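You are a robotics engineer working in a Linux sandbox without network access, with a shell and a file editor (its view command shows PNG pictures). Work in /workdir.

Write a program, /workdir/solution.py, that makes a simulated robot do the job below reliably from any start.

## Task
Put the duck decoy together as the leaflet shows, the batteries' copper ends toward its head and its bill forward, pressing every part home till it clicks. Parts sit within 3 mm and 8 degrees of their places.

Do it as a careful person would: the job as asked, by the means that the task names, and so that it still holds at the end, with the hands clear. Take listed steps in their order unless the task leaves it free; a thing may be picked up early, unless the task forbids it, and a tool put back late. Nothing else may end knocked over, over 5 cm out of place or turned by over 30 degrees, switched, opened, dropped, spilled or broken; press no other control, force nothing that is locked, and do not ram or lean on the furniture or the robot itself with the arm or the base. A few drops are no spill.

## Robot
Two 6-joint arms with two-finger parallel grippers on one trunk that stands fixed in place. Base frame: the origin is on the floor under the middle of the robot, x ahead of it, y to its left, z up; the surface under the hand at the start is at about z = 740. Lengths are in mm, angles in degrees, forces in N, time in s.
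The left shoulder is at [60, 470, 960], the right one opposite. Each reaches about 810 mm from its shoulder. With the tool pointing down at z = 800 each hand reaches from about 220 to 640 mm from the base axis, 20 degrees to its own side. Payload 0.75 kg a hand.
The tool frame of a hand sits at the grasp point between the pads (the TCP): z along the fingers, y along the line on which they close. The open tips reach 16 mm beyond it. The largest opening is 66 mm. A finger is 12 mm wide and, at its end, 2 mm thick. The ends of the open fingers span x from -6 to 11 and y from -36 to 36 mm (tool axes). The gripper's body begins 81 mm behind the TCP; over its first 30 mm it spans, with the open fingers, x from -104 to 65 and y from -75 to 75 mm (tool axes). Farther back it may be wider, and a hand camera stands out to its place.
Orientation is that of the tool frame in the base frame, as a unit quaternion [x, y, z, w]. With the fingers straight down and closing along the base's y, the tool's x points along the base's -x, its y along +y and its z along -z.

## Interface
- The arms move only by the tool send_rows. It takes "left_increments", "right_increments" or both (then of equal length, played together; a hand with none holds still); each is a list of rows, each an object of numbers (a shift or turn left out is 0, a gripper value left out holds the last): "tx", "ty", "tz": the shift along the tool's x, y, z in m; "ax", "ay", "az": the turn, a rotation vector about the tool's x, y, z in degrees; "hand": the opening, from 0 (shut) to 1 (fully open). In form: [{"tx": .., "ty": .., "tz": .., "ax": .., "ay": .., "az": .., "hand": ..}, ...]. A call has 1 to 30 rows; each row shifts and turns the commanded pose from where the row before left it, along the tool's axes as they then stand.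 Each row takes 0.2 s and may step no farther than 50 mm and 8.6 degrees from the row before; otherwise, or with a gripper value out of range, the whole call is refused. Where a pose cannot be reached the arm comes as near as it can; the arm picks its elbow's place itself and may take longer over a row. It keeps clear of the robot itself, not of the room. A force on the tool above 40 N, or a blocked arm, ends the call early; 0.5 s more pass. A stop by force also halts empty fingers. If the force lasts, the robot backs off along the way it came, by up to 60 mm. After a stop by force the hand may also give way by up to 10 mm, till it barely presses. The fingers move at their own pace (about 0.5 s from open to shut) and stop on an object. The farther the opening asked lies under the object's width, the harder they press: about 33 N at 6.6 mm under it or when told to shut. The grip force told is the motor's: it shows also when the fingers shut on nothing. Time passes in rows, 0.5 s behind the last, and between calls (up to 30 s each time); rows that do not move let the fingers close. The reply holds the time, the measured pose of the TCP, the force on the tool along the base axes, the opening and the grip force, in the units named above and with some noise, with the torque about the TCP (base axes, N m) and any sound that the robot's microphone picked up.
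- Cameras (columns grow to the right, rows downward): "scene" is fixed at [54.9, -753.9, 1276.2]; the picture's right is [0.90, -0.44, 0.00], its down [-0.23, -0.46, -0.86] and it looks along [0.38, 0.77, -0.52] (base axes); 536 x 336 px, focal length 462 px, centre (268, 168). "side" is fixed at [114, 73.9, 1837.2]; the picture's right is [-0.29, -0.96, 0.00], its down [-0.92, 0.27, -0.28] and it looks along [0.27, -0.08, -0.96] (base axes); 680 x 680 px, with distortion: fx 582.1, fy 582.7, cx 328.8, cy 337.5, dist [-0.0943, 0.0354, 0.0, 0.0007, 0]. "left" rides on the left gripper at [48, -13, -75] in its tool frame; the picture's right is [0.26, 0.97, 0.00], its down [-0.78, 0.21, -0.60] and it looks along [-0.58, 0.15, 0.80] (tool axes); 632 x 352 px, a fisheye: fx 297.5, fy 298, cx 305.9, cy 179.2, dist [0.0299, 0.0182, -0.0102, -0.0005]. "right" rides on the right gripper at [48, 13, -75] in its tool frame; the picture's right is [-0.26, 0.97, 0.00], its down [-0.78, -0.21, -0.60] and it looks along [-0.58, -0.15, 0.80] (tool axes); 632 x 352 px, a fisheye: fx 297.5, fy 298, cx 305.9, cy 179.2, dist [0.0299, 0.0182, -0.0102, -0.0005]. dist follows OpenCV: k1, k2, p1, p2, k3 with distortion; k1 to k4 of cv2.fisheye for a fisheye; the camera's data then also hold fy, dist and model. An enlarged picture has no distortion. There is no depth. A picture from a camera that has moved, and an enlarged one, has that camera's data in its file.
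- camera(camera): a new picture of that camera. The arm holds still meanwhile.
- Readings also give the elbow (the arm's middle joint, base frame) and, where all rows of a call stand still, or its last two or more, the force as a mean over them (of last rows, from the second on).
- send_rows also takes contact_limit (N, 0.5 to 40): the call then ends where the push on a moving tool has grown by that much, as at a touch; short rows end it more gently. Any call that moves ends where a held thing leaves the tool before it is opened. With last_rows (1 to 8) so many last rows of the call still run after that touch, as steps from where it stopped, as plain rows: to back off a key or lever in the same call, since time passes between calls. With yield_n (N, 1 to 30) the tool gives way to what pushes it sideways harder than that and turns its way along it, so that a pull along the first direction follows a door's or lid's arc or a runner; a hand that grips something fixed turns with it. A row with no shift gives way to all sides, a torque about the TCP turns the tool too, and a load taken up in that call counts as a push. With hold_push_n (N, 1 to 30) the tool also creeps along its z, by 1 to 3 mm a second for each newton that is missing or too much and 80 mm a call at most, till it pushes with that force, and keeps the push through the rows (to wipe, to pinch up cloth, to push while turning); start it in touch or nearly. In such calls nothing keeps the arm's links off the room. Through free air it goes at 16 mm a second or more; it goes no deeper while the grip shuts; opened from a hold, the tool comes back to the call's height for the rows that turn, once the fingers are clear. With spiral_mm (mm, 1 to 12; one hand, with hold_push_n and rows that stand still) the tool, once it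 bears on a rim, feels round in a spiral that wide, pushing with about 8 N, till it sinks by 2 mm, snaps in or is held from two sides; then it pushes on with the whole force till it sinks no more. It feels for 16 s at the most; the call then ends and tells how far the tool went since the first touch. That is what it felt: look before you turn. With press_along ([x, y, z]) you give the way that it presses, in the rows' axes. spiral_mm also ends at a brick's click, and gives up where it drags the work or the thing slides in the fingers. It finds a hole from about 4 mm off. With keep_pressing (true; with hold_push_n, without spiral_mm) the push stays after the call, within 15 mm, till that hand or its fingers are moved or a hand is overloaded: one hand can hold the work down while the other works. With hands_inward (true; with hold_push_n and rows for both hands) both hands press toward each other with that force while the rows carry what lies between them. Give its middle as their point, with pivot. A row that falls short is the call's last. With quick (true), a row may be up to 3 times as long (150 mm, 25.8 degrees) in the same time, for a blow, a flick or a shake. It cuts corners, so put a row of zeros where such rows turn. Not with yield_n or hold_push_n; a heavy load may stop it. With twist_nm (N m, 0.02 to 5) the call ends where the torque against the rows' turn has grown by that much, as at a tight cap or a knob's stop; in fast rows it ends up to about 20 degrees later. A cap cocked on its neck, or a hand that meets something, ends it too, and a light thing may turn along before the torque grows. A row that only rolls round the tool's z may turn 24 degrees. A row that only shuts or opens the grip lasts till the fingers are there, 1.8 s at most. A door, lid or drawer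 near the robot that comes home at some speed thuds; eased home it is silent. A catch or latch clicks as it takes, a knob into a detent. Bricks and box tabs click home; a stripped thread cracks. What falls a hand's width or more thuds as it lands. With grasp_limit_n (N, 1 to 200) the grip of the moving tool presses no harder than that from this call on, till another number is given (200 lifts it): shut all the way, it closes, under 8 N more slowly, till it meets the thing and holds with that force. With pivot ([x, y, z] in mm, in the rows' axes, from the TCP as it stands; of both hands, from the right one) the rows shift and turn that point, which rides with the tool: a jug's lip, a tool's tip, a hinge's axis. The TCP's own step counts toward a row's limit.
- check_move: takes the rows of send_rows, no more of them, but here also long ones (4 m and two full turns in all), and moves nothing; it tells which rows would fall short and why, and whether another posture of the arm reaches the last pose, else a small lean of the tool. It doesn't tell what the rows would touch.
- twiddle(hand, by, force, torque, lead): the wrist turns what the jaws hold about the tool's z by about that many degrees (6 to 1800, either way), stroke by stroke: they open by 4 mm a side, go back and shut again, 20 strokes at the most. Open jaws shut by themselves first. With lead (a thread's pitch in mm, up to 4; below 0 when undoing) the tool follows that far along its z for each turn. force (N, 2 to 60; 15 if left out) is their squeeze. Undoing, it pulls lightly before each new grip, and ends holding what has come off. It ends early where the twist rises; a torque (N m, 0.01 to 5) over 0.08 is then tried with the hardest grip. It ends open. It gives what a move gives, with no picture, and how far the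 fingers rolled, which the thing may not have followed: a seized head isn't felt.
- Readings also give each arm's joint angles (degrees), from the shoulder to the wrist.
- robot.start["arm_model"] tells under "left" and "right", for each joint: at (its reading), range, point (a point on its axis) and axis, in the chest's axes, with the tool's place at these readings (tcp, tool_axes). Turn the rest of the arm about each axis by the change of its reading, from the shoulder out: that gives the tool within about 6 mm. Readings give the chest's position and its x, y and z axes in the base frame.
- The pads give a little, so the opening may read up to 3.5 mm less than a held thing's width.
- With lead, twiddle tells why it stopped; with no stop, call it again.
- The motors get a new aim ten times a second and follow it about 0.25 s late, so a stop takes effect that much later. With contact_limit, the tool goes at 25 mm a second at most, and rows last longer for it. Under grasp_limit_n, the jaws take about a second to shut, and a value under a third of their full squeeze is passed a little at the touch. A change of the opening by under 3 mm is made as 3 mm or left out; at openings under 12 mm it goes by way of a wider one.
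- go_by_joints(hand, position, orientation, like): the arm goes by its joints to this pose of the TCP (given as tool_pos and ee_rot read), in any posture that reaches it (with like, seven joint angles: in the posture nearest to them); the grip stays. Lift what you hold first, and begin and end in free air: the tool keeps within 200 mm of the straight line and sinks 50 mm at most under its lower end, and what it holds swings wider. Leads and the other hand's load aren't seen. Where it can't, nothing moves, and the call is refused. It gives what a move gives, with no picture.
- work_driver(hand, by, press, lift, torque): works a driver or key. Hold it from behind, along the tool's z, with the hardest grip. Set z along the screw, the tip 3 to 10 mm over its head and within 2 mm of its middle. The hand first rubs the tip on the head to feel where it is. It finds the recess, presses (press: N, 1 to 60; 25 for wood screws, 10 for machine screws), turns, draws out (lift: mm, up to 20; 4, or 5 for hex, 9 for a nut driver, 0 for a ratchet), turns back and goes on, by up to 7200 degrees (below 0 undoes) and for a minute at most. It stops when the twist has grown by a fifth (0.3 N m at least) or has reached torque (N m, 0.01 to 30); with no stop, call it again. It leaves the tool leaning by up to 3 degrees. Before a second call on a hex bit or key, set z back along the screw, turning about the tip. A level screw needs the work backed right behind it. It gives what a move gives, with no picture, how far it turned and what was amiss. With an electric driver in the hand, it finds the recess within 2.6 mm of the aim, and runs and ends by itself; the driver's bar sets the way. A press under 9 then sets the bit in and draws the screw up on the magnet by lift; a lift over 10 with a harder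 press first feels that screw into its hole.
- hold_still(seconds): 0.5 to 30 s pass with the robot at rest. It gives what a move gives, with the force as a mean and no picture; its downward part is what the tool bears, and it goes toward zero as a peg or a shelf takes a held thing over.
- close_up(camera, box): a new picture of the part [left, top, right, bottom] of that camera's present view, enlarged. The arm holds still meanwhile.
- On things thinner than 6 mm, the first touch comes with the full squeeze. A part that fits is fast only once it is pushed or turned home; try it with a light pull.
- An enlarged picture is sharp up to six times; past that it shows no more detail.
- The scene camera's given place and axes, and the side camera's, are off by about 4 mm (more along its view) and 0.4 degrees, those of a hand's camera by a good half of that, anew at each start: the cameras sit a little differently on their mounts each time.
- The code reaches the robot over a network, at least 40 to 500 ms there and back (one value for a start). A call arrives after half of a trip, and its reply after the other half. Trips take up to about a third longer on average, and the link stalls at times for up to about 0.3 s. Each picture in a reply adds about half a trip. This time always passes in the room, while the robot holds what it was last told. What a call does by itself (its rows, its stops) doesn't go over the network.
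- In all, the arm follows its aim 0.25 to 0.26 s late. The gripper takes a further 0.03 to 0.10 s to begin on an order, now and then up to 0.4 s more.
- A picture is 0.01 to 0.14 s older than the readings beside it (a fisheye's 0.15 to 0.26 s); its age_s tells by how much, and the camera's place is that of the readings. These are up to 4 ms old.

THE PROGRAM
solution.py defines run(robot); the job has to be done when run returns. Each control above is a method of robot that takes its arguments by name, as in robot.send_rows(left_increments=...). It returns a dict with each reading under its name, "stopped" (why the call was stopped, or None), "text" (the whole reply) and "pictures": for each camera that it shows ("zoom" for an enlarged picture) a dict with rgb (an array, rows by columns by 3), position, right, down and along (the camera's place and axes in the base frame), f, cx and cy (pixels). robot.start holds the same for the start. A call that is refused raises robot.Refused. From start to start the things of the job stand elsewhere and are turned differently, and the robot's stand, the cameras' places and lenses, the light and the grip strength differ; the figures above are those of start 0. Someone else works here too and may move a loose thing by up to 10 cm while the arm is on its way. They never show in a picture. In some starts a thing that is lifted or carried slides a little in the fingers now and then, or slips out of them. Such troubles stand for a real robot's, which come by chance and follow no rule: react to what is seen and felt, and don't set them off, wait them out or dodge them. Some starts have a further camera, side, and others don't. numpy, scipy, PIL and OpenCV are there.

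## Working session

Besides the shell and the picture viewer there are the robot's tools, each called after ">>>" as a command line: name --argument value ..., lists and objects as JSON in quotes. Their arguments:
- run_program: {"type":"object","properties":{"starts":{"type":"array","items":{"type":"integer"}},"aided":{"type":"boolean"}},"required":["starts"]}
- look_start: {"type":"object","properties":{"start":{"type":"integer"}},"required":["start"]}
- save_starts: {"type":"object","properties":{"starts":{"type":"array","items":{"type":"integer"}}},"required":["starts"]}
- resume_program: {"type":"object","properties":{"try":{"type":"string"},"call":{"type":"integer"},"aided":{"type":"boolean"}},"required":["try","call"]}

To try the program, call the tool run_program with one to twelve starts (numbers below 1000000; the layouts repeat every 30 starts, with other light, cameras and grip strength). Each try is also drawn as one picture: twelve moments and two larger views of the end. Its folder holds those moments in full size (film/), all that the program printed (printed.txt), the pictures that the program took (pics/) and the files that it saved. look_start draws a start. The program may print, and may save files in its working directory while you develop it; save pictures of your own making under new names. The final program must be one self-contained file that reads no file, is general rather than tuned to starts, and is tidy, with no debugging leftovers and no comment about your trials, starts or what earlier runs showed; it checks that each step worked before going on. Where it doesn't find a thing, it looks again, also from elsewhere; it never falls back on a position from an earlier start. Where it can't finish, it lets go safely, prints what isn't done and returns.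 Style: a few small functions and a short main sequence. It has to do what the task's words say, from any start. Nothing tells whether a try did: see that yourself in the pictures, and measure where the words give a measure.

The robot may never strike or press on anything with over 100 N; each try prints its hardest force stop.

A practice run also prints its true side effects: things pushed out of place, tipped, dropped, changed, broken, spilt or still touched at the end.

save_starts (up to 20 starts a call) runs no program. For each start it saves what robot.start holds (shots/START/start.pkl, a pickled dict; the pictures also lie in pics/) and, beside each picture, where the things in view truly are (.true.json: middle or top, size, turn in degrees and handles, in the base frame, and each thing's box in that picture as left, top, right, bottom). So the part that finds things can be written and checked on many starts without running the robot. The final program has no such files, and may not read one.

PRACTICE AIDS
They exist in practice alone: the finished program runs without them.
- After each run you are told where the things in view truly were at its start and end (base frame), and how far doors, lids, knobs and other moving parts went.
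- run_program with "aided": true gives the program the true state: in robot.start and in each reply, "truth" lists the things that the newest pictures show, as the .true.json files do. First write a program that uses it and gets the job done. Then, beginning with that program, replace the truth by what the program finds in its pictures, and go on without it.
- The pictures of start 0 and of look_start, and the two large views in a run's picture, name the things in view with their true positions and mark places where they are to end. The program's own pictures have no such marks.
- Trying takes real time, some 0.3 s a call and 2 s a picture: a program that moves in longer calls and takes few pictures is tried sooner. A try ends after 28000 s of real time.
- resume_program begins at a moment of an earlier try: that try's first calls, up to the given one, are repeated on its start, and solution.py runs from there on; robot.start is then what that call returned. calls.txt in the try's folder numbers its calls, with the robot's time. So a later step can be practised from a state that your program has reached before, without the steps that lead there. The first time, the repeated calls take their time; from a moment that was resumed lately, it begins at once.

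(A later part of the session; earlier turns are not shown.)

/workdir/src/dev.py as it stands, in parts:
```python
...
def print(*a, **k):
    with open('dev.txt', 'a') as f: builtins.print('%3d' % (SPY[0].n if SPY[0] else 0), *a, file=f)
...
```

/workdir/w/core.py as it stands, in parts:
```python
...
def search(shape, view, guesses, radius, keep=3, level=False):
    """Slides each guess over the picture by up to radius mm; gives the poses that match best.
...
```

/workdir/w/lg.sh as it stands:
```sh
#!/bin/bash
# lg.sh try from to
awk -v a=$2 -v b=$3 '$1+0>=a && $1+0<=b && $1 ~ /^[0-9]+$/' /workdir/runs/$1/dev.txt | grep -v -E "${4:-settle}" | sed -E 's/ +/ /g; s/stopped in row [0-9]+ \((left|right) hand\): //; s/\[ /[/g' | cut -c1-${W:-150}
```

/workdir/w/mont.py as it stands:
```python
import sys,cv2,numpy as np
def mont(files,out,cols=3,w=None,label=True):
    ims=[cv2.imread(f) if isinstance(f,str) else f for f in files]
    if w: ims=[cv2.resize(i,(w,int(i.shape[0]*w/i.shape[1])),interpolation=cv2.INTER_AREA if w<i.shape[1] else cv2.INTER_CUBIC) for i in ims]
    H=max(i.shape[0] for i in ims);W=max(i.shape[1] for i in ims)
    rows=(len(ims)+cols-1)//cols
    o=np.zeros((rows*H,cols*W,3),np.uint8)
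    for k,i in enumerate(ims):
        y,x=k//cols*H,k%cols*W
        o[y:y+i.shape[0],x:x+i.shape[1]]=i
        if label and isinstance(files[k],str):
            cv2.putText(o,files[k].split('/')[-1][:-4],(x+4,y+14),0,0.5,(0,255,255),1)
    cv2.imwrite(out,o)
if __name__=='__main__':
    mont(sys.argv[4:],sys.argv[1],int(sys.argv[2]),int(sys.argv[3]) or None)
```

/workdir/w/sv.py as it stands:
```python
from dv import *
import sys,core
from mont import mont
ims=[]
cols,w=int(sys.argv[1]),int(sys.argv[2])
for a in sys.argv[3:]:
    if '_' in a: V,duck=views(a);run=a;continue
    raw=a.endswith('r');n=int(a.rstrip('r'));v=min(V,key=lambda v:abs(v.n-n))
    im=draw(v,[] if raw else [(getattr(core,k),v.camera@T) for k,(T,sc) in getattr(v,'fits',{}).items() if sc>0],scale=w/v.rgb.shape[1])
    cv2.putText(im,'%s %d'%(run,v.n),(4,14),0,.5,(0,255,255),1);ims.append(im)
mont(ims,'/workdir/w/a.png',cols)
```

```bash
cd /workdir; for s in 0 6 11 17 8 2; do echo == $s; f=runs/028_start$s/dev.txt; a=$(grep 'STATE s4' $f | awk '{print $1}'); b=$(grep 'STATE s5' $f | awk '{print $1}'); W=110 w/lg.sh 028_start$s $a $b 'settle|survey|in hand|at grasp|width|STATE|hatch|wing|near|blob' | awk '/head [0-9]+ held [LR][0-9]+\[[^]]*\] \[/{p=1} p' | head -32; done
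```

```text
== 0
210 head 2 held L39[0.7 0. -0.7] [535.6 -7.5 866.6]
214 duck [0.5 -0. -0. 0. -0. 0.1] 0.71 7
216 above [-0.5 0.2 -1.7 0.3 0.3 -0. ] F [4.5 -5.9 -0.4]
217 in 10 [-0. -1. 4.4 -0.5 -0.4 -0.1] F [6.1 -7.1 0.1] 37.9 False
218 ** None it sank and bears again, or is held from [[2.1, 0.1, -6.1]]
218 felt [2.2 -0.8 6.4 -1.6 -2. -0.1] F [-2.4 2.8 -2.1] 37.9 False
219 press 8 [2.5 -1.7 7.1 -0.7 0.5 0.2] F [-0.7 4.3 -2.9] 37.9 False
220 press 14 [2.4 -1.4 7.1 -0.6 0.6 0.2] F [1.9 -2.5 4.1] 37.9 False
221 press 20 [2.5 -1.2 7.2 -0.5 0.1 0.3] F [1.2 -0.6 10.8] 37.9 False
222 press 6.666666666666667 [2.3 -1.7 7. -0.5 0.4 0.2] F [0.6 -1.6 0.2] 37.9 False
224 poke 0.9395140796563517 ('right', array([0.3, 0.3, -0.9]))
229 look head [-2.4 0.7 -1.7 1.1 0.8 -0.8] 0.78 315
233 press 8 [-0.6 0.2 -0.2 -0. 0.3 -0.1] F [0.7 -0.1 4.9] 0.0 False
234 press 14 [-1.4 -0.4 -0.6 -0.1 0.3 -0. ] F [2.7 2.7 12.1] 0.0 False
235 press 20 [-2.5 -1.7 -1.1 -0.2 0.4 -0. ] F [1.8 1.3 16.4] 0.0 False
236 press 26 [-4.5 -3.1 -3.7 -0.5 0.7 0. ] F [3.2 4.2 18.2] 0.0 False
237 press 32 [-4.8 -3.6 -4.4 -0.6 0.7 0.1] F [4.4 4.9 26.7] 0.0 False
238 ** snap None []
238 press 38 [-4.4 -3.1 -4.5 -0.4 0.6 0.2] F [6.6 6.1 32.2] 0.0 True
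239 press 12.666666666666666 [-4.3 -1.9 -4.4 -0.5 0.5 0.3] F [-4.2 -3.9 9.2] 0.0 True
241 look head [0. -1.1 1. 1.7 -1.8 -0.5] 0.74 309
== 6
256 head 1 held L39[0.5 0. -0.9] [540.8 90.4 867.3]
260 duck [0.3 0.7 -0.1 0. 0. 0.1] 0.79 19
265 above [-0.5 -0.6 -1.5 -0. 0.1 -0.2] F [-3.4 4.3 -1.1]
266 in 10 [0.3 -0.1 4.5 0. -0.3 -0.2] F [-1.3 1. 4. ] 38.0 False
267 ** None it sank and bears again, or is held from [[0.7, 0.0, -5.0]]
267 felt [1.4 -0.2 7.2 0. -0.4 -0.3] F [-1.6 0. 3.3] 38.0 False
268 press 8 [1.6 -0. 7.4 -0. -0.4 -0. ] F [2.3 0.5 0.3] 38.0 False
269 press 14 [1.5 0.1 7.4 -0.1 -0.4 -0.1] F [4.2 -2.5 7.1] 38.0 False
270 press 20 [1.3 0.4 7.5 -0.2 -0.4 0.2] F [4.7 -3.1 9.8] 38.0 False
271 press 6.666666666666667 [1.3 0.1 7.3 -0.3 -0.1 0.2] F [1.6 2.1 -2.7] 38.0 False
273 poke 0.0 ('left', array([0.4, -0.4, -0.9]))
277 look head [-1.6 -0.2 -1.3 2.2 0.3 0.5] 0.80 312
280 press 8 [-0.1 -0.6 -1. -0. -0. 0. ] F [0.9 -1. 11.4] 0.0 False
281 press 14 [-0.7 -0.3 -2.3 -0.1 -0.1 -0.1] F [2.4 -2.6 19.1] 0.0 False
282 ** snap None []
282 press 20 [-2.3 1.3 -5.7 0.3 0.3 -0.1] F [2.6 -2.5 20.6] 0.0 True
283 press 6.666666666666667 [-2.1 0.8 -5.9 0.1 0.4 -0.1] F [-1.8 1.4 9.9] 0.0 True
285 look head [-0.3 0.9 0.4 1. -0.7 0.5] 0.78 294
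== 11
227 head 4 held L36[0.3 -0.9 -0.4] [474.8 144.9 867.9]
229 duck [0.7 -0.1 0.3 0.1 0. 0.2] 0.87 93
231 above [-0.2 -0.1 1.1 -0.1 0. -0.1] F [-1.2 0.8 -0.4]
232 in 10 [-0.3 -0.7 2.5 -0.3 -0.1 0.2] F [-3.1 2.6 4.1] 35.0 False
233 ** None it sank and bears again, or is held from [[-0.8, 1.1, -6.5]]
233 felt [-1. 0.7 5.5 -1.4 -1.3 0.8] F [-3.7 3. 4.8] 35.0 False
234 press 8 [-0.6 0.5 5.6 -0.6 0.2 0.5] F [1. -0.8 6.5] 35.0 False
235 press 14 [-0.4 0.5 5.5 -0.2 0.3 0.6] F [0.7 -1.1 9.7] 35.0 False
236 press 20 [-0.5 0.5 5.4 -0.1 0.3 0.6] F [2.3 -4.2 12.8] 35.0 False
237 press 6.666666666666667 [-0.7 0.4 5.5 0.1 0.3 0.4] F [0. -0.4 2.9] 35.0 False
239 poke 0.0 ('left', array([-0. , -0.3, -1. ]))
244 look head [0.6 0.8 1.1 -2. -0.8 0.9] 0.68 259
248 press 8 [-1.2 0.6 -2.7 0.1 0.2 -0. ] F [1.5 -1.3 9.8] 0.0 False
249 press 14 [-0.8 0. -3.5 -0.1 0.1 0.1] F [3. -0.9 18.9] 0.0 False
250 press 20 [-1.7 2.4 -6.5 -0. 0.4 0.4] F [2.9 -1. 18.1] 0.0 False
251 ** snap None []
251 press 26 [-1.5 2.3 -6.9 -0. 0.3 0.4] F [2.6 -0.9 26.5] 0.0 True
252 press 8.666666666666666 [-0.2 1. -6.4 -0.3 -0. 0.5] F [2.2 0.5 13.6] 0.0 True
254 look head [0.5 1.4 2. -1.9 -0.1 2.1] 0.66 274
== 17
242 head 2 held L35[0.7 -0.4 -0.6] [530.1 -104.4 866.5]
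246 duck [0.5 0. -0.1 -0. -0. 0. ] 0.76 46
251 above [1. 1.7 -1.7 0.1 0.2 0.6] F [3.7 -7.5 -1.3]
252 in 10 [0.7 0.2 1.8 0.4 -0.3 0.3] F [0. -1.8 4.9] 34.3 False
253 in 0 [1.1 0.1 7. 0.3 -0.6 0.2] F [-4.6 4.3 9. ] 34.3 False
254 press 8 [1.2 0.3 5.3 0.2 -0.5 -0. ] F [0. 1.3 7.7] 34.3 False
255 press 14 [1.4 0.4 5.2 0.1 -0.2 -0.1] F [3.4 -5.7 15.4] 34.3 False
256 press 20 [1.5 0.4 4.3 0.1 -0.3 0. ] F [3.8 -6.9 18.1] 34.3 False
257 press 6.666666666666667 [1.4 0.4 4.4 0.2 -0.2 -0. ] F [-0.1 0.3 8.3] 34.3 False
259 poke 0.0 ('right', array([-0. , 0.5, -0.9]))
264 look head [-1.8 -2.4 -0.4 0. 0.8 -0.3] 0.80 219
268 press 8 [-0.2 0. -1.7 0.1 -0. 0.1] F [3. 0.8 13.2] 0.0 False
269 press 14 [-1. -0.8 -2.1 -0. 0.1 0.2] F [-0.7 -0.2 14.6] 0.0 False
270 ** snap None []
270 press 20 [-1.2 -2.2 -4.5 -0.3 0.2 0.3] F [2.2 1.4 17. ] 0.0 True
271 press 6.666666666666667 [-0.9 -2. -4.7 -0.3 0.1 0.2] F [-1.6 -1.6 9.3] 0.0 True
273 look head [0.1 -2. 0.9 0.8 -0.1 0. ] 0.79 219
== 8
242 head 1 held R42[0.7 0. -0.7] [524.3 -54.3 866.7]
245 duck [-0.4 0.5 -0.2 0. 0. 0.1] 0.64 75
249 above [-0.3 -0.6 -1.6 0.3 0. -0.5] F [-1.3 -2.5 -0.6]
250 in 10 [0. -1.5 5.8 0.4 -0.4 -0.5] F [-0.4 -1.1 6.2] 41.2 False
251 felt [-10.8 8.3 2.9 -0.1 0.3 -0.2] F [-3.5 -4.6 -0.5] 41.0 False
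252 press 8 [-10.7 8.6 2.8 0.1 0.2 -0.3] F [-1.7 -2.5 4. ] 41.0 False
253 press 14 [-10.5 8.6 2.7 -0. 0.1 -0.3] F [-0.4 1.1 8.8] 41.0 False
254 press 20 [-10. 8.8 2.3 -0.2 -0.2 0.2] F [2.2 2.1 14.8] 41.0 False
255 press 6.666666666666667 [-9.9 8.7 2.4 -0.2 -0.2 0.2] F [-0.7 -0.5 6.1] 41.0 False
257 ** thud None []
257 poke 0.0 ('right', array([0.5, -0. , -0.9]))
261 look head [9.8 -8. 2. 3.1 -1.7 -30.8] 0.35 249
266 press 8 [-1.3 -1.1 -7.4 -0.4 0.6 -0. ] F [0.3 0.6 1.5] 0.0 False
267 press 2.6666666666666665 [-1.2 -0.6 -9.1 -0.3 0.5 -0.2] F [1.1 0.1 1.3] 0.0 False
268 head 2 R41[0.5 -0. -0.9] R41[0.5 0. -0.9] [514. -44.9 868.9]
272 look head [12.7 6. 0.4 -0.4 -1.1 45. ] 0.22 229
274 head 17 L35[0.4 -0.6 -0.7] R41[0.7 0.7 -0.1] R41[0.5 0. -0.9] [582.4 29.9 756. ]
279 look head [-1.1 -2.4 -0.4 -0.8 -0.5 0.3] 0.90 303
284 head 14 held R41[0.1 0.9 -0.4] R41[0.5 0. -0.9] [476.7 98. 976.7]
289 look head [1. -3.8 1.9 0.2 0.9 -1.5] 0.65 236
295 head 1 held R39[0.5 0. -0.9] [524.3 -54.3 866.7]
298 duck [-0.1 -0. 0. 0. 0. 0. ] 0.57 7
300 above [0.3 0.9 -0.8 0. 0. 0.3] F [-3.7 -4.6 -1. ]
301 in 10 [0.5 0.7 1.5 0. -0.3 0.3] F [1.4 2.9 4.6] 37.8 False
302 in 0 [0.8 0.8 7. 0.2 -0.4 0.4] F [-5.8 -4.7 7.4] 37.8 False
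303 press 8 [1.1 1. 6.8 -0. -0.3 0.1] F [-3.5 -2.6 6.6] 37.8 False
304 press 14 [1.2 0.8 6.1 -0.1 -0.3 0.2] F [-0.2 -0.3 12.1] 37.8 False
305 press 20 [1. 0.9 5.2 -0.1 -0.3 0.2] F [3.9 4.8 17.7] 37.8 False
306 press 6.666666666666667 [1.1 0.8 5.2 -0.1 -0.3 0.3] F [0.4 1.9 9.8] 37.8 False
308 poke 0.0 ('right', array([0.5, 0. , -0.9]))
312 look head [-0.9 0.3 -0.4 0.3 0. 0. ] 0.76 288
315 press 8 [0.4 0.6 -0.5 -0. 0. 0.1] F [2. 2.5 8.6] 0.0 False
== 2
300 head 1 held L42[0.5 -0. -0.8] [532.9 92.6 868.1]
303 duck [-0.3 0.4 -0. 0. 0. -0. ] 0.71 14
306 above [0.2 0.5 -1.5 0.2 0.2 0. ] F [1.6 -1.9 -1. ]
307 in 10 [0.5 0. 5.2 -0.2 -0.5 0.2] F [1.8 -1.4 5.4] 40.1 False
308 felt [4.9 7.4 9.4 -0.6 -0.7 -1.3] F [-1. 1.1 6.3] 38.1 False
309 press 8 [8. 7.5 7.9 -0.1 -0.7 -0.6] F [-0.5 0. 9.7] 38.1 False
310 press 14 [8.9 8.2 7.4 -0.1 -0.9 -0.4] F [2.9 -2.9 14.7] 38.1 False
311 press 20 [4.2 14.4 -15.5 1.3 1.4 0.2] F [4.4 -2.1 10.7] 38.1 False
312 press 6.666666666666667 [9.6 11.7 -17.8 0.5 -0.5 -0. ] F [-0.2 1.3 10.1] 38.1 False
314 poke 3.297519758393932 ('left', array([0. , -0.5, -0.9]))
318 look head [-14.6 -25.7 0.3 1. 2.8 -45.7] 0.14 168
321 press 8 [-1.9 2.9 -11. 0.8 0.7 -0.2] F [2. -1.1 1.4] 0.0 False
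322 press 2.6666666666666665 [1.2 1.1 -14.3 0.5 -0.1 -0.2] F [1.9 -1.2 1.5] 0.0 False
323 head 5 L41[0.5 0. -0.9] L41[0.5 -0. -0.9] [542.2 104.7 850.3]
326 look head [-5.1 -22.1 -1.9 -0.9 0.6 -58.2] 0.21 189
328 head 18 L17[0.2 -0.4 -0.9] R35[0.1 0.6 -0.8] R35[0.7 0.4 -0.6] [577.6 234. 757.7]
331 look head [0.6 -1. 0.5 -0.7 -3. 1.3] 0.84 165
336 head 28 held R35[-0.2 0.8 -0.6] L41[1. -0. -0.2] L41[0.5 -0. -0.9] [376.1 -129.4 953.7]
341 look head [-1. 0.6 0.1 -1.9 -2.4 0.4] 0.34 282
347 head 28 held R35[-0.5 0.7 -0.5] L41[0.4 -0.4 -0.8] L41[0.5 -0. -0.9] [362.7 -103.7 946.8]
353 look head [3.3 -0.8 2.8 0.7 2.5 1.6] 0.36 285
361 head 14 held L41[0.8 -0.4 -0.5] L41[0.5 -0. -0.9] [370.1 -119.8 952.1]
368 look head [-1.2 1.1 0.4 -1.9 -1.1 0.6] 0.64 236
374 head 1 held L39[0.5 0. -0.9] [532.9 92.6 868.1]
377 duck [-0.1 0. 0. 0. 0. -0. ] 0.67 9
382 above [1.1 -0.6 1.9 0. -0.2 0.1] F [-1.5 2.7 5.9]
383 in 10 [4.6 -0. 9.5 -0.5 -1.6 -0.1] F [3.4 -3.4 16.5] 37.7 False
384 felt [-0.8 1.6 16.1 -0.3 -1. 0.4] F [10.2 -8.4 8.9] 38.1 False
385 ** snap it sank and bears again, or is held from [[0.2, -0.3, -1.1]]
385 felt [-0.7 0.9 15. -0.2 -1.1 -0.5] F [-1.3 3. -4.9] 38.1 True
388 look head [-1. -0.8 1.5 -4.1 -2. 0.6] 0.67 224
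```

```bash
cd /workdir; cat > w/ins.py <<'E'
import sys,re,glob
# one line per insertion: part, grasp, duck fit, settle miss, depths, felt, presses
def nums(s): return [float(x) for x in re.findall(r'-?\d+\.?\d*', s)]
for f in sorted(sum((glob.glob('/workdir/runs/%s*/dev.txt'%t) for t in sys.argv[2:]),[]),key=lambda f:(f.split('/')[-2][:3],int(f.split('start')[-1].split('/')[0]))):
    cur=None;out=[]
    for l in open(f):
        l=re.sub(' +',' ',l.strip()).replace('[ ','[')
        m=re.match(r'(\d+) (\w+) \d+ held (\S+?\[[^]]*\]) \[',l)
        if m:
            cur=[m[2],f.split('/')[-2],m[1],m[3]];out.append(cur);continue
        if re.match(r'\d+ (\w+ \d+ |STATE)',l) and not re.match(r'\d+ (in|press|width|poke|duck|second) ',l): cur=None
        if not cur: continue
        v=lambda k=3:' '.join('%.1f'%x for x in nums(re.search(r'\[([^]]*)\]',l)[1])[:k])
        w=l.split()
        if w[1]=='duck': cur.append('d(%s)%s'%(v(),w[-1]))
        elif w[1]=='second': cur.append('S(%s)%s'%(v(6),l.split(']')[-1]))
        elif w[1]=='check': cur.append('C(%s)'%v(6))
        elif w[1]=='above': cur.append('a(%s)'%v())
        elif w[1]=='in' and w[2]!='hand': cur.append('%s(%s)'%(w[2],v()))
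        elif w[1]=='felt': cur.append('f(%s)'%v())
        elif w[1]=='press':
            if '.' not in w[2]:
                if cur[-1].startswith('p') and cur[-1][1].isdigit(): cur.pop()
                cur.append('p%s(%s)'%(w[2],v()))
        elif w[1]=='poke': cur.append('POKE' if 'None' not in l else 'NOPOKE')
        elif w[1]=='look': cur.append('L(%s)%s'%(v(6 if 'POKE' in cur[-1] else 3),w[-2]))
        elif w[1]=='**':
            for s in ('snap','pop','thud','passed its limit','left the tool'):
                if s in l: cur.append('*'+s[:6])
    for c in out:
        if re.match(sys.argv[1],c[0]): print(' '.join(c[1:]).replace('-0.0','0').replace('0.0','0'))
E
python3 w/ins.py 'hatch|wing|receiver' 028 | cut -c1-230 | sort -k1,1 -s | head -50
```

```text
028_start0 135 R26[0. 0. -1.] d(-0.2 0.2 0.2)170 a(0.1 0.3 0.5) 5(0.3 -0.3 0) 0(0.5 -0.9 0.4) p8(0.7 -0.6 0) *snap p14(0.9 -0.5 -0.6) L(0.7 -0.5 -2.0)0.98
028_start0 159 L48[-0. -0.7 -0.7] d(-0.9 0.1 -0.1)169 a(-0.2 0.4 0) 1(0.1 -0.7 4.3) f(0.8 1.6 0.9) p20(1.4 1.9 0.7) POKE L(-0.4 -1.7 0.6 -0.2 0.7 -0.4)0.96 p14(0 -0.3 -0.2) *snap p20(-0.2 -0.4 -1.1) L(0.4 0 0.6)0.96
028_start0 251 L16[0. -0.2 -1. ] d(-0.6 -0.5 0.1)20 a(0 -0.9 0) 11(0.6 -0.2 -0.3) 0(0.7 2.2 -0.2) p20(1.6 1.5 -0.8) *snap p26(1.1 0.5 -0.4) L(-0.5 -0.2 -0.6)0.96
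028_start0 308 R16[0.8 0.2 -0.5] d(-0.6 -0.3 -0.1)78 a(-0.4 0 -1.4) 11(1.0 -4.0 -0.2) f(1.1 0 0.9) p14(1.4 0.2 0.3) *snap p20(1.1 1.4 0.4) L(0.5 0.3 -0.8)0.92
028_start11 181 L26[-0. 0. -1.] d(-0.8 -0.4 0)195 a(-0.2 -0.7 0.4) 5(0.7 -0.9 3.2) *snap f(0.3 0 0.2) L(-0.7 -0.6 1.3)0.97
028_start11 203 L48[0. -0.5 -0.9] d(0.1 -0.5 -0.4)85 a(-0.5 0 -0.8) 1(-0.1 -0.6 1.3) 0(0 -0.9 2.2) p14(-0.2 -0.9 1.9) *snap p20(0 -1.2 1.0) L(0.4 -0.6 0.6)0.95
028_start11 264 L17[-0.3 0. -1. ] d(0.3 -0.2 -0.1)79 a(0.5 -1.3 -0.7) 11(0.5 2.6 -0.2) f(0.2 -1.4 0.5) p14(0.1 -1.7 0) *snap p20(-0.3 -3.0 0.5) L(-0.4 0 -0.5)0.98
028_start11 313 R16[0.7 0.3 -0.7] d(1.4 -0.7 0)32 a(0.4 -0.2 0.9) 11(0.1 -0.4 -0.8) 0(0.2 -1.0 -0.8) p14(0.7 -0.3 -1.3) *snap p20(0.6 0.9 -0.9) L(0.4 -0.9 1.8)0.94
028_start12 158 L26[0. 0. -1.] d(-0.4 -0.7 -0.2)191 a(0 0.5 0.1) 5(0 0.1 0.3) 0(0.4 -0.4 1.3) p20(0.1 -0.1 1.0) POKE L(0.6 0.3 -1.9 -1.1 0.8 0.1)0.98 p14(0.1 0.2 -0.3) *snap p20(-0.1 0 -1.2) L(-0.1 -0.6 1.6)0.95
028_start12 191 L48[-0. -0.7 -0.7] d(0.2 1.3 0.6)180 a(-0.8 0.4 -1.4) 1(0.3 -1.0 3.5) f(0.3 -1.5 0.5) p20(0.9 -0.9 0.9) POKE L(-0.7 -0.5 -0.3 -0.1 -0.4 -1.8)0.98 p20(0.4 -0.3 -0.9) *snap p26(0 0.1 -1.7) L(0.1 0.1 0.3)0.98
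028_start17 175 R26[0. -0. -1.] d(-0.3 -0.2 0.3)199 a(0.7 0.6 0.2) 5(-0.2 0.5 0.6) 0(0 0.6 2.0) p20(-0.1 0.3 1.9) POKE L(0.1 0.9 -1.7 2.4 2.2 -0.9)1.00 p8(1.1 -0.8 -0.1) *snap p14(0.4 0 -1.0) L(-0.1 0.8 0.3)0.93
028_start17 208 L48[-0. -0.7 -0.7] d(0.3 2.2 0.2)175 a(-0.2 -0.1 0.3) 1(-1.1 -0.1 1.9) 0(-0.3 -1.2 -0.1) p14(-0.1 -1.6 -0.8) *snap p20(0.1 -1.6 -1.6) L(0.3 0.2 -0.6)0.95
028_start17 284 L16[0. -0.3 -1. ] d(-0.3 -0.2 -0.1)72 a(-1.6 1.0 -1.7) 11(0.4 0.7 -0.9) 0(0.8 1.5 -1.2) p14(0.9 0.9 -1.4) *snap p20(0.6 0.1 -1.2) L(-0.6 0.6 0)0.97
028_start17 341 R16[0. 0.2 -1. ] d(-1.6 -0.1 0)85 a(0.8 0 0.2) 11(0.7 -1.1 -0.5) 0(0.9 -0.5 -0.7) p14(1.4 0 -0.7) *snap p20(0.9 0.9 -0.7) L(-1.2 0.7 -0.2)0.99
028_start2 219 L26[-0. -0. -1.] d(0.1 -0.3 -0.1)274 a(0.1 0.4 -0.3) 5(0.7 -1.3 0.5) 0(1.5 -0.9 2.3) p20(1.2 -0.5 2.4) POKE L(-1.9 1.7 -1.5 2.4 3.7 -0.8)0.91 p14(0.2 -0.5 -0.3) *snap p20(0.7 0.1 -1.3) L(-0.7 0 0.1)0.89
028_start2 253 L12[0.5 0. -0.9] d(0 0.4 -0.1)39 a(-0.5 -0.2 -0.2) 1(0.2 0.5 1.6) 0(0 0.3 2.1) p20(0 0.5 1.8) POKE L(0.5 -0.7 -0.2 0.2 0.9 0)0.96 p20(-0.3 0.4 -0.1) *snap p26(-0.3 -0.1 -1.1) L(0.7 -0.4 0.6)0.95
028_start2 399 L16[0. -0.2 -1. ] d(-0.3 -0.3 0)19 a(0.1 -0.4 0.2) 11(1.0 4.6 -1.0) f(1.9 0.3 0.1) *snap p8(1.5 -0.8 -0.4) L(-0.1 -0.4 -0.6)0.93
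028_start2 448 R17[0.8 0.3 -0.5] d(1.1 -0.5 0.6)75 a(0.9 -0.1 -0.2) 11(1.9 -5.1 -1.3) f(1.8 -1.3 -1.0) p8(2.1 -0.8 -1.5) *snap p14(1.9 -0.5 -1.5) L(2.6 0 -1.0)0.97
028_start5 248 R26[-0.2 0. -1. ] d(-0.5 -0.3 -0.9)303 a(-0.8 0 1.3) 5(0.1 0.2 1.8) 0(0.2 0.2 2.9) p8(0.1 0.3 2.9)
028_start6 174 L26[0. 0. -1.] d(-0.2 -0.6 -0.5)179 a(0.5 -0.6 -0.2) 5(0.2 0.3 0) 0(0.3 0.3 2.0) p20(0.5 0.5 2.1) POKE L(-0.9 -1.0 -0.4 -1.7 1.6 0.8)0.88 p8(0.2 0.3 -0.5) *snap p14(0.7 0 -1.0) L(-1.1 -1.7 -0.7)0.87
028_start6 207 L48[-0. -0.2 -1. ] d(-0.8 -0.8 -0.4)169 a(0.4 0.1 0.4) 1(0.1 0.8 3.9) f(0.5 1.9 2.0) p20(-0.5 3.0 5.2) POKE L(4.8 -2.2 -4.5 -1.5 -0.9 0.5)0.98 p20(-0.5 0.3 -0.1) *snap p26(-0.3 0.5 -0.7) L(1.3 -0.2 0.1)0.96
028_start6 295 L16[0. 0. -1.] d(-0.8 0.7 0)75 a(0.5 -0.5 -0.6) 11(0.7 0.4 -0.2) 0(1.1 1.0 -0.6) p14(2.0 0.7 -0.9) *snap p20(1.8 -0.1 -0.5) L(-0.6 0.8 -0.8)0.99
028_start6 361 R16[0.7 0.2 -0.7] d(0 0 0)3 a(5.2 -3.8 -0.3) 11(0.6 -1.2 -1.4) 0(0.9 -2.3 -1.3) p14(1.2 1.0 -1.1) *snap p20(1.1 2.1 -1.6) L(0.1 0.9 -0.5)0.96
028_start8 166 R26[-0.3 0. -1. ] d(-0.5 -0.5 -0.4)311 a(-0.7 0.1 -0.8) 5(0 0.2 -1.0) 0(0.5 0.8 1.5) p20(0.6 0.8 1.1) POKE L(-1.4 -1.4 -0.8 -2.2 3.3 0.4)0.89 p14(-0.4 0.2 -0.8) *snap p20(-0.1 -0.2 -2.0) L(0.5 0.3 1.3)0.86
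028_start8 202 L48[-0. -0.7 -0.7] d(0.3 1.5 1.0)191 a(-1.2 -0.3 -0.8) 1(-0.3 -1.4 0) 0(-0.3 -1.2 1.3) p14(-0.5 -1.8 0.1) *snap p20(-0.1 -2.0 -0.6) L(0.5 0.1 0.8)0.91
028_start8 330 L16[0. -0.3 -1. ] d(0.1 0.3 -0.1)5 a(-0.2 1.2 -0.9) 11(0.5 4.2 -0.4) f(0.4 1.0 -1.1) p14(0.3 0.6 -1.0) *snap p20(-0.4 -0.4 -0.7) L(0.1 -0.2 -1.8)0.96
028_start8 384 R16[0. 0.3 -1. ] d(0.2 -0.4 -0.1)75 a(0.7 -0.4 0.3) 11(-0.7 -3.4 -0.7) f(0.2 -7.0 -1.8) p26(-0.1 -6.0 -1.9) *snap p32(-0.7 3.4 0.9) L(0.3 0.1 0.3)1.00
028_start9 174 L26[-0.3 -0. -1. ] d(-0.1 0 -0.5)284 a(0.5 0.4 -1.5) 5(-0.1 -1.6 1.2) 0(-0.3 -1.8 1.3) p8(-0.1 -2.1 1.2) *snap p14(0.4 -2.3 0.1) L(0.2 0.3 0.7)0.92
028_start9 197 L48[0. -0.7 -0.7] d(0.2 -0.3 -0.4)170 a(0.1 0 -0.5) 1(0.8 -0.9 4.1) f(0 -0.7 2.5) p20(0.5 -1.3 1.5)
```

```bash
cd /workdir; python3 w/ins.py 'battery' 028 027 | cut -c1-260; cat runs/028_start0/printed.txt | tail -5; tail -3 runs/028_start0/calls.txt
```

```text
027_start1 83 L26[-0. 0. -1.] d(0.3 -0.1 -0.5)349 a(0 0.2 -0.6) 18(0.7 -0.2 0.4) 0(0.2 1.3 0) *snap p8(0.3 1.4 -0.2) L(0.2 -0.2 0.3)0.80
027_start1 120 L26[0. -0. -1.] d(0.1 -0.2 -0.3)225 a(-0.1 0.2 -0.2) 18(-0.4 0.3 -0.5) 0(-0.3 1.2 0.1) *snap p8(-0.2 1.4 -0.1) L(0 -0.6 0.2)0.88
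027_start4 68 R26[-0. 0. -1.] d(-0.3 0.3 -0.8)356 a(-0.2 -0.5 -0.9) 18(0.3 0.1 0) 0(0.6 1.3 3.3) *snap p8(-0.4 1.1 0.6) L(-0.1 0.2 0.4)0.78
027_start4 93 R26[-0. -0. -1.] d(-0.8 0.3 1.4)346 a(-0.3 -0.7 -1.4) 18(0 -0.5 -2.1) 0(0.4 0.4 -1.9) *snap p8(0.5 0.3 -2.2) L(-0.3 0.5 0.2)0.73
028_start0 80 R26[0.3 0. -1. ] d(0.2 0.2 -0.3)353 a(0.5 0 -2.5) 18(-0.5 0.3 1.6) *snap 0(0.7 -0.1 0.3) L(0.7 -0.2 0.4)0.86
028_start0 102 R26[0.3 -0. -1. ] d(0.5 0.1 -0.1)341 a(-1.0 -0.2 -0.1) 18(-0.8 -1.7 -3.5) 0(-0.7 0.1 0.4) *snap p8(-0.1 -0.3 -1.2) L(0.1 0 0.5)0.62
028_start2 107 L26[-0. 0. -1.] d(0.4 0.4 0.2)357 a(-0.7 0.4 -1.3) 18(-1.5 1.4 -0.6) 0(-2.4 -1.4 2.5) p20(-2.5 -1.1 2.1) POKE L(-1.1 1.2 -1.7 0 -0.7 -0.3)0.78 p38(0.2 1.0 -1.4) *passed p44(0.2 1.8 -1.6)
028_start2 146 L26[0. -0. -1.] d(0.5 -0.3 1.5)372 a(-0.3 -0.5 -0.1) 18(0 1.2 -0.6) 0(0.1 0.1 4.5) p8(-0.6 -0.1 1.1) *snap p14(-0.1 -0.2 0.7) L(0.4 -0.2 1.2)0.79
028_start2 166 L26[-0.3 0. -1. ] d(0.3 -0.3 0.2)196 a(-0.1 -0.2 0.7) 18(0.5 0.2 1.1) 0(0 -0.6 0.7) *snap p8(0 -0.6 0.5) L(0.8 -0.4 1.5)0.84
028_start5 79 R26[0. 0. -1.] *thud *left t
028_start5 129 R26[-0. -0. -1.] d(-0.1 -0.1 -0.5)342 a(-1.7 3.3 2.0) 18(0.3 0.9 2.8) f(-6.4 0.3 -1.4) p20(-9.0 0.1 -1.0) POKE L(1.3 0.6 1.0 0.6 -0.4 0.7)0.86 p38(0.2 -0.4 -1.4) *passed p44(0 -0.2 -1.4)
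028_start5 175 R26[-0. 0. -1.] d(-0.3 -0.2 -0.8)350 a(-0.3 0.9 -0.6) 18(-0.3 2.2 2.9) *snap f(0.2 0.5 -0.5) L(0.1 0.2 -0.1)0.88
028_start5 212 R26[-0. 0. -1.] d(-0.2 -0.2 -0.1)224 a(0 0.8 0.2) 18(0.4 1.0 0.8) 0(0.8 -0.2 0.8) *snap p8(0.9 -0.3 0.6) L(-0.4 0.3 0.3)0.94
028_start6 93 L26[0.3 -0. -1. ] d(0 -0.5 1.1)372 a(-0.5 0.3 -1.4) 18(-0.7 1.1 -0.1) 0(-0.5 0.8 -0.9) *snap p8(0.8 0.7 -1.4) L(0.9 -0.3 0)0.87
028_start6 127 L26[0. -0. -1.] d(0.1 -0.2 -0.5)206 a(-0.3 0.6 -2.4) 18(0 0.9 -0.5) 0(-0.2 1.1 0.3) *snap p8(0.1 1.2 0.2) L(-0.3 -1.0 0.7)0.83
028_start8 70 R26[0.3 0. -1. ] d(0.1 0.1 -0.5)373 a(-0.6 0.1 0.1) 18(-0.7 -0.3 -1.6) *snap 0(0 -0.2 0.6) L(0.3 -0.1 0.4)0.86
028_start8 131 R26[0.3 -0. -1. ] d(0.3 -0.2 -0.6)361 a(-0.7 -0.5 -1.3) 18(-0.3 -0.9 -1.6) 0(0.3 0.3 0.6) *snap p8(0.4 0.3 0.5) L(2.9 -1.4 -1.5)0.56
028_start9 88 L26[-0. -0. -1.] d(0 -0.4 -0.5)353 a(-0.2 -0.1 0.5) 18(-1.0 0.5 -0.7) 0(-1.9 -1.8 1.4) *snap p8(-1.8 -1.9 0.7) L(-1.3 -0.3 0.1)0.78
028_start9 124 L26[0. 0. -1.] d(-0.2 0.4 -0.3)309 a(-0.4 0.8 -1.4) 18(0.4 0.1 1.1) 0(0.6 -0.3 1.0) p8(-0.1 0 -0.4) *snap p14(0.1 -0.1 -0.5) L(-1.9 -0.5 3.5)0.61
028_start10 87 L26[-0. -0. -1.] d(-0.1 0.2 0.3)354 a(0 -0.1 0.6) 18(0.5 -0.6 -0.5) 0(0.7 -0.5 0) p8(0.7 -0.5 0.1) *snap p14(1.3 -0.5 0.1) L(0.1 0.1 0.9)0.79
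028_start10 128 L26[0. -0. -1.] d(-0.4 0.2 -0.5)204 a(-0.7 0.4 0) 18(-0.1 0.7 4.3) f(2.3 -0.7 11.7) p20(-0.1 0.4 12.5) POKE L(-4.6 -2.3 5.4 0.1 -1.2 -8.1)0.46 p8(-1.0 -3.5 -11.4)
028_start11 100 L26[-0. -0. -1.] d(0.2 0.1 -0.5)356 a(0.7 0 -0.1) 18(0.3 -0.4 0.7) 0(-0.6 -1.5 0.3) p8(-0.4 -1.5 0.3) *snap p14(-0.5 -1.5 0.1) L(0.3 0.1 0.2)0.73
028_start11 135 L26[0.3 -0. -1. ] d(-0.2 -0.4 -0.6)355 a(-0.1 0.7 -0.6) 18(0.3 0 -0.2) 0(0.1 0.3 0) *snap p8(0.1 0.3 -0.1) L(0.1 -0.6 0.2)0.58
028_start12 91 L26[0.3 -0. -1. ] d(0 -0.3 -0.8)368 a(-0.3 -0.2 -0.3) 18(-2.1 1.2 -3.8) *snap 0(0 0 0.5) L(0.4 -0.4 0.4)0.80
028_start12 110 L26[0.3 -0. -1. ] d(0.4 -0.4 -0.1)337 a(0.8 -0.4 0.8) 18(-0.1 1.3 -1.6) 0(-0.1 0.1 -0.4) p8(0 0.2 -0.6) *snap p14(0 0.2 -0.6) L(3.6 -0.3 -2.1)0.54
028_start15 120 R26[0. 0. -1.] d(0 -0.2 -1.4)360 a(0.2 0.2 2.5) 18(-0.9 -0.8 -1.5) 0(-1.4 -0.3 -0.1) p8(-1.4 -0.2 -0.5) *snap p14(-1.3 -0.1 -0.6) L(0.2 -0.3 -0.9)0.90
028_start15 142 R26[0.3 0. -1. ] d(0.2 -0.5 -1.0)334 a(0 0.2 -0.3) 18(0.2 0.2 -0.3) 0(-0.3 0.6 -0.6) *snap p8(-0.1 0.7 -0.9)
028_start17 87 R26[-0. -0. -1.] d(0 -0.7 0.1)366 a(0.3 0.4 -1.2) 18(-0.3 -0.2 0.1) *snap 0(-0.3 0 0) L(0.3 -0.6 -0.2)0.85
028_start17 107 R26[0.3 0. -1. ] d(0.2 -0.3 -0.1)349 a(-0.5 0.5 0.4) 18(0.1 0.1 1.1) 0(0.6 0.2 0.8) p8(0.6 0 0) *snap p14(0.7 0 -0.2) L(-0.6 -0.2 1.3)0.62
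028_start28 117 L26[-0.3 0. -1. ] d(0.1 0 0.3)310 a(0.5 0.6 1.2) 18(-0.6 0.3 0.2) 0(-0.1 -1.0 0.7) p20(-0.3 -0.8 -0.3) POKE L(-1.9 1.2 -0.1 1.7 0.6 -0.4)0.82 p38(0.3 0.5 -0.3) *passed p44(-0.2 1.1 -0.3)
028_start28 153 L26[0.3 -0. -1. ] d(0.4 0.6 0.1)373 a(-0.6 -0.5 0) 18(-0.3 0 0.2) 0(0.6 -0.3 0.3) p8(0.6 0.3 -0.4) *snap p14(0.8 0.2 -0.5) L(0.6 -0.1 0.5)0.86
028_start28 188 L26[-0.3 0. -1. ] d(0 -0.1 0.2)223 a(0 -0.6 -0.4) 18(0.4 0.2 3.3) f(2.4 0.6 11.9) p20(1.6 1.0 12.4) POKE L(10.7 0.5 6.5 -1.4 1.6 2.4)0.46 p38(1.0 1.6 -1.2) *passed p44(1.8 1.5 -0.8)
[]
327 826.9 s go_by_joints
328 833.9 s send_rows
329 837.9 s send_rows
```

```bash
cd /workdir; for f in runs/02[78]*/dev.txt; do grep -H 'in hand' $f; done | sed -E 's/ +/ /g; s/\[ /[/g; s#runs/##; s#/dev.txt##' | python3 -c "
import sys,re
n=0
for l in sys.stdin:
    m=re.findall(r'\] ([01]\.\d\d) (\d+)',l); n+=1
    s=[float(a) for a,b in m]
    if s[0]<.68 or (len(s)>1 and s[1]>s[0]+.1): print(l.strip()[:150])
print(n)"; w/lg.sh 028_start6 308 365 settle | cut -c1-140
```

```text
027_start1:231 in hand [5. -0.2 -2.9 -0.4 -0.4 0.5] 0.48 181 slid [6. 0.7 -1.8 -1.1 0.8 -0.2] 0.49 182
027_start1:235 in hand [0.2 0.1 0.1 0.1 -0.1 -0.1] 0.30 173 slid [3.8 0.9 -3.9 -2.6 -2.4 0.7] 0.59 177
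027_start4: 95 in hand [0.1 -0.3 -0.2 -0. -0. 0.1] 0.60 124 slid [0.2 -0.4 -0.5 -0.3 -0.1 0.6] 0.65 124
027_start4:219 in hand [-3. -1. -1.6 0.9 0.4 -0.8] 0.58 161 slid [-2.9 -1. -1.7 0.5 0.5 -1. ] 0.60 164
027_start4:223 in hand [-0.1 -0.1 0.1 -0. -0.1 0. ] 0.63 155 slid [-0.2 -0.1 0.2 -1.3 -0.3 -0.9] 0.66 157
028_start12:339 in hand [-4.6 -0.3 1.3 -1.1 -3.7 0.2] 0.59 129 slid [-5.7 -0.1 8.2 -0.2 -3.1 0.9] 0.82 131
028_start12:439 in hand [-2. 0.8 -1.6 -3.1 -4.5 1.5] 0.66 154 slid [-1.5 3.8 -3.2 -6.2 -5.7 -2.6] 0.67 152
028_start12:444 in hand [0. 0. 0. 0.4 -0.2 -0.2] 0.67 147 slid [0.5 -1.6 -2.3 1.5 -0.8 1.5] 0.66 154
028_start15:122 in hand [0.1 0. 0. -0. -0.3 -0.1] 0.66 131 slid [0.1 0.3 -0.2 -0.6 -1.6 -0.4] 0.77 131
028_start15:144 in hand [0.8 0. 0.9 0. -0. 0.1] 0.62 147 slid [0.6 0.2 2.2 0.5 0.2 -0.5] 0.76 146
028_start17:246 in hand [-0.1 0. 0.1 -0. 0. 0.2] 0.65 241 slid [-0.1 -0.1 0.2 0.2 0.1 0.4] 0.67 241
028_start2:169 in hand [-0. -0.1 -0. 0. -0. -0. ] 0.25 111 slid [0.5 -0.1 5.7 0.5 -0.4 -0.2] 0.84 110
028_start2:202 in hand [-0.4 -0.4 0.3 1.5 -0.9 0.3] 0.54 28 slid [0.6 1.1 -5.3 -0.4 4.1 0.4] 0.70 43
028_start2:205 in hand [0.5 0.3 0.8 0.2 -3.6 -1.4] 0.77 43 slid [0.2 -0.3 3.2 -1.1 -6.7 -0.2] 0.97 31
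028_start2:222 in hand [0.9 -0. 0.5 0.1 -0.1 -0. ] 0.73 78 slid [2.4 -0.1 -1.2 -0.2 2. -0.9] 0.99 79
028_start2:255 in hand [0.5 0.1 1.2 -0.2 -0.6 0.3] 0.27 429 slid [2.1 0.1 3. -0.5 0.7 -0.2] 0.95 429
028_start2:288 in hand [-0. -0.3 0.3 -0.2 -0.9 1.2] 0.47 66 slid [-23.6 0.5 -13. 0.3 -26. -1.9] 0.55 29
028_start2:290 in hand [-0.9 0.1 -0. -0.1 -1.2 0.2] 0.57 65 slid [-15.8 1.3 -8.6 -0.8 -17.1 -1.2] 0.54 28
028_start2:303 in hand [0.4 0.1 -0.5 0.4 -0. -0.2] 0.64 194 slid [0.7 -1.4 -1.4 1.8 -0.7 1.2] 0.71 194
028_start2:336 in hand [1.1 0.4 0.2 -3. -1.9 -3.4] 0.66 38 slid [7.2 0.1 -18.4 -0.2 -32.6 -2. ] 0.82 39
028_start2:361 in hand [0. 0.1 0.1 5.1 4.5 4.3] 0.38 217 slid [-6.2 2.8 -6.1 9.8 14.3 8.2] 0.93 207
028_start2:377 in hand [0.1 0.5 0. 0.2 -0. 0.3] 0.29 178 slid [-7.9 -1.8 -3.9 -0.2 -5.1 1.1] 0.48 153
028_start6: 96 in hand [0.9 -0.4 1.1 0. -0.2 0.1] 0.74 143 slid [0.7 -0.2 2.2 -0.9 -0.5 -0. ] 0.86 139
028_start6:178 in hand [0.9 0.1 0.4 0. -0.2 0. ] 0.68 81 slid [2.6 -0.2 -1.7 0.4 2.3 0.1] 1.00 86
028_start6:242 in hand [-0.8 0.5 -5.1 0.4 -1.3 3.6] 0.32 234 slid [3.4 1.6 -11. -6.6 12.6 0.8] 0.58 227
028_start6:260 in hand [1.1 -0.2 0.5 -0.2 -0.6 0. ] 0.60 168 slid [2.7 0.3 2.5 -0.1 2.7 -0.7] 0.80 179
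028_start6:347 in hand [-1.4 -0.4 -1.3 -0.2 -0.6 0.5] 0.84 223 slid [-5.5 0.7 0.7 0.3 -6.3 0.1] 0.98 208
028_start6:361 in hand [1.3 0.4 1. -1. 1.1 0.2] 0.64 216 slid [0.4 0.8 2.1 -1. -2.8 -1.7] 0.91 208
028_start8:228 in hand [1.2 -1.2 -4.1 0.5 -4.3 0.7] 0.45 268 slid [1.2 -1.2 -4.1 0.6 -4.3 0.7] 0.45 268
028_start8:230 in hand [1.7 -1.2 -4.3 0. -1.6 0.6] 0.45 269 slid [1.7 -1.2 -4.3 0. -1.6 0.5] 0.45 269
028_start8:242 in hand [2.9 0.4 -2.8 3.2 2.9 5.7] 0.47 233 slid [3.3 0.5 -3.5 0.2 4.4 3.2] 0.44 236
028_start8:245 in hand [0.4 -0.5 -0.2 -0.3 -0.2 0.3] 0.25 227 slid [2.8 0.9 -2.8 -0.1 2.8 3.7] 0.44 234
028_start8:298 in hand [-0.8 -0. 0.1 0.2 0.1 -0.2] 0.45 163 slid [-1. 0.2 3.9 0.3 1.4 -0.6] 0.81 159
028_start8:387 in hand [0. -0.1 -0. -0. -0. 0. ] 0.35 49 slid [4.4 -0.1 -1.8 0. 2.8 -0.1] 1.00 60
028_start9: 91 in hand [-0.1 0. 0.1 -0. -0. -0.1] 0.74 126 slid [0.1 -0.4 -0.6 0.1 -0.5 1.8] 0.85 111
321
308 look wing [-0.6 0.8 -0.8 -0. -1. -0.2] 0.99 158
308 STATE s6 call 308 time 709.9 real 1669
308 wing 29 R15[-0. -0. -1.] L4[0.1 -0.7 -0.8] R15[0.3 0.9 -0.2] R15[0.7 0.3 -0.7] [320.5 -41.6 751.4]
312 look wing [4. 0.7 6.5 0.1 -0.2 -0.3] 0.98 176
316 at grasp [1.1 1.9 1.4 0.3 0.1 0.4] [0.8 0.7 1.1]
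317 width 14.8 15 [1.4 1.7 1. 0.4 0.1 0.4] [0.5 2.3 4.5]
319 in hand [0.2 0.4 -1.3 0.8 -0. 0.2] 0.96 49 slid [0.3 0.4 -1.6 0.8 -0.1 0.1] 0.98 49
319 wing 28 held L4[0.9 -0.3 -0.2] R15[-0.5 0.7 -0.5] R15[0.7 0.3 -0.7] [514.1 -80.3 948.8]
321 in hand [-0.6 -0.2 -0.3 0.6 3.1 -0. ] 0.98 47 slid [-0.6 -0.2 -0.3 0.5 3.1 -0. ] 0.98 47
325 look wing [0.1 -0.2 -1.9 -1.4 1.6 -0.4] 0.96 199
330 at grasp [0.2 2.3 -1.1 -0.2 0.1 0.2] [-1.4 4.2 1.5]
331 width 1.9 4 [0.7 1.8 -1. -0. -0.1 0.1] [-2. 3.5 2.9]
334 in hand [3.3 -0.1 -1.3 -0.4 0.8 -0.2] 0.87 230 slid [-0.8 -0.2 4.3 -0.5 -1.5 0.6] 0.96 228
334 wing 14 held R15[-0.6 0.7 -0.4] R15[0.7 0.3 -0.7] [355.8 -134.3 868. ]
338 in hand [-0.9 -0.8 -1. 0.3 -2.5 0.7] 0.88 222 slid [-5.1 -0.2 3.8 0.3 -3.5 0.5] 0.98 219
338 wing 14 held R15[0.2 1. -0.1] R15[0.7 0.3 -0.7] [417.4 -93. 893.1]
340 in hand [-0.8 1. 3.1 -0.2 0.9 -0.6] 0.95 225 slid [-1. 1.1 4.5 0. 1. -0.7] 0.95 227
340 wing 14 held R15[-0.1 0.7 -0.7] R15[0.7 0.3 -0.7] [283.8 -203.7 857.9]
344 in hand [-0. -0.4 -0.6 -0.8 1.2 0.1] 0.91 226 slid [-6.7 -0.2 -0.2 -0.2 -5.9 0.3] 0.98 209
344 wing 14 held R15[-0.2 1. -0.1] R15[0.7 0.3 -0.7] [440. -57.9 863.7]
347 in hand [-1.4 -0.4 -1.3 -0.2 -0.6 0.5] 0.84 223 slid [-5.5 0.7 0.7 0.3 -6.3 0.1] 0.98 208
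347 wing 14 held R15[0.1 1. -0. ] R15[0.7 0.3 -0.7] [404.5 -123.7 861.8]
349 in hand [-0.2 0. 0.6 0.5 -0.7 -0.2] 0.98 204 slid [-0.3 0. 0.7 0.5 -0.7 -0.2] 0.98 204
353 look wing [-2.9 1.9 3.3 3.4 -1.6 0.3] 0.86 231
357 at grasp [-1.1 1.4 -0.2 0.3 1.7 0.7] [-2.8 -2. 1.3]
358 width 14.8 15 [0.3 2. 0.3 0.4 1.8 0.2] [-1.3 -2.5 3.3]
361 in hand [1.3 0.4 1. -1. 1.1 0.2] 0.64 216 slid [0.4 0.8 2.1 -1. -2.8 -1.7] 0.91 208
361 wing 1 held R16[0.7 0.2 -0.7] [470.5 18.5 823.7]
```

```bash
cd /workdir/w; export OMP_NUM_THREADS=1 OPENBLAS_NUM_THREADS=1; python3 sv.py 4 400 028_start8 228 235 242 245 028_start2 288 295 303 336 341 361 377 028_start6 242; ./lg.sh 028_start8 219 245 | cut -c1-140
```

```text
219 look hatch [0.5 0.1 0.8 -0.3 0.4 -0.1] 0.91 508
219 STATE s4 call 219 time 561.7 real 1575
219 head 15 L17[0.2 -0.2 -1. ] R41[0.7 0.4 -0.6] R41[0.7 0. -0.7] [558.3 63. 755.5]
222 look head [0.6 0.2 0. 0.5 0.5 -0.1] 0.87 339
225 at grasp [-0.9 1.4 -0.3 -0.1 -0.2 0.2] [-3.8 2.3 0.8]
226 width 12.9 17 [-0.2 -0.2 0.1 -0.1 -0.1 0.1] [-4.8 4. 0.1]
228 in hand [1.2 -1.2 -4.1 0.5 -4.3 0.7] 0.45 268 slid [1.2 -1.2 -4.1 0.6 -4.3 0.7] 0.45 268
228 head 14 held R41[0.8 0.2 -0.6] R41[0.7 0. -0.7] [382. 68.2 912.5]
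230 in hand [1.7 -1.2 -4.3 0. -1.6 0.6] 0.45 269 slid [1.7 -1.2 -4.3 0. -1.6 0.5] 0.45 269
234 look head [-1.8 -0.6 0.9 -1.4 -0.2 -7.9] 0.43 298
238 at grasp [0.2 -0.1 -2.3 0.2 0.3 -0.5] [-1.4 -3.9 0.1]
239 width 41.4 41 [0.8 0.6 -2. 0.6 0.3 -0.5] [-1.4 -5.3 -0.3]
242 in hand [2.9 0.4 -2.8 3.2 2.9 5.7] 0.47 233 slid [3.3 0.5 -3.5 0.2 4.4 3.2] 0.44 236
242 head 1 held R42[0.7 0. -0.7] [524.3 -54.3 866.7]
245 in hand [0.4 -0.5 -0.2 -0.3 -0.2 0.3] 0.25 227 slid [2.8 0.9 -2.8 -0.1 2.8 3.7] 0.44 234
245 duck [-0.4 0.5 -0.2 0. 0. 0.1] 0.64 75
```

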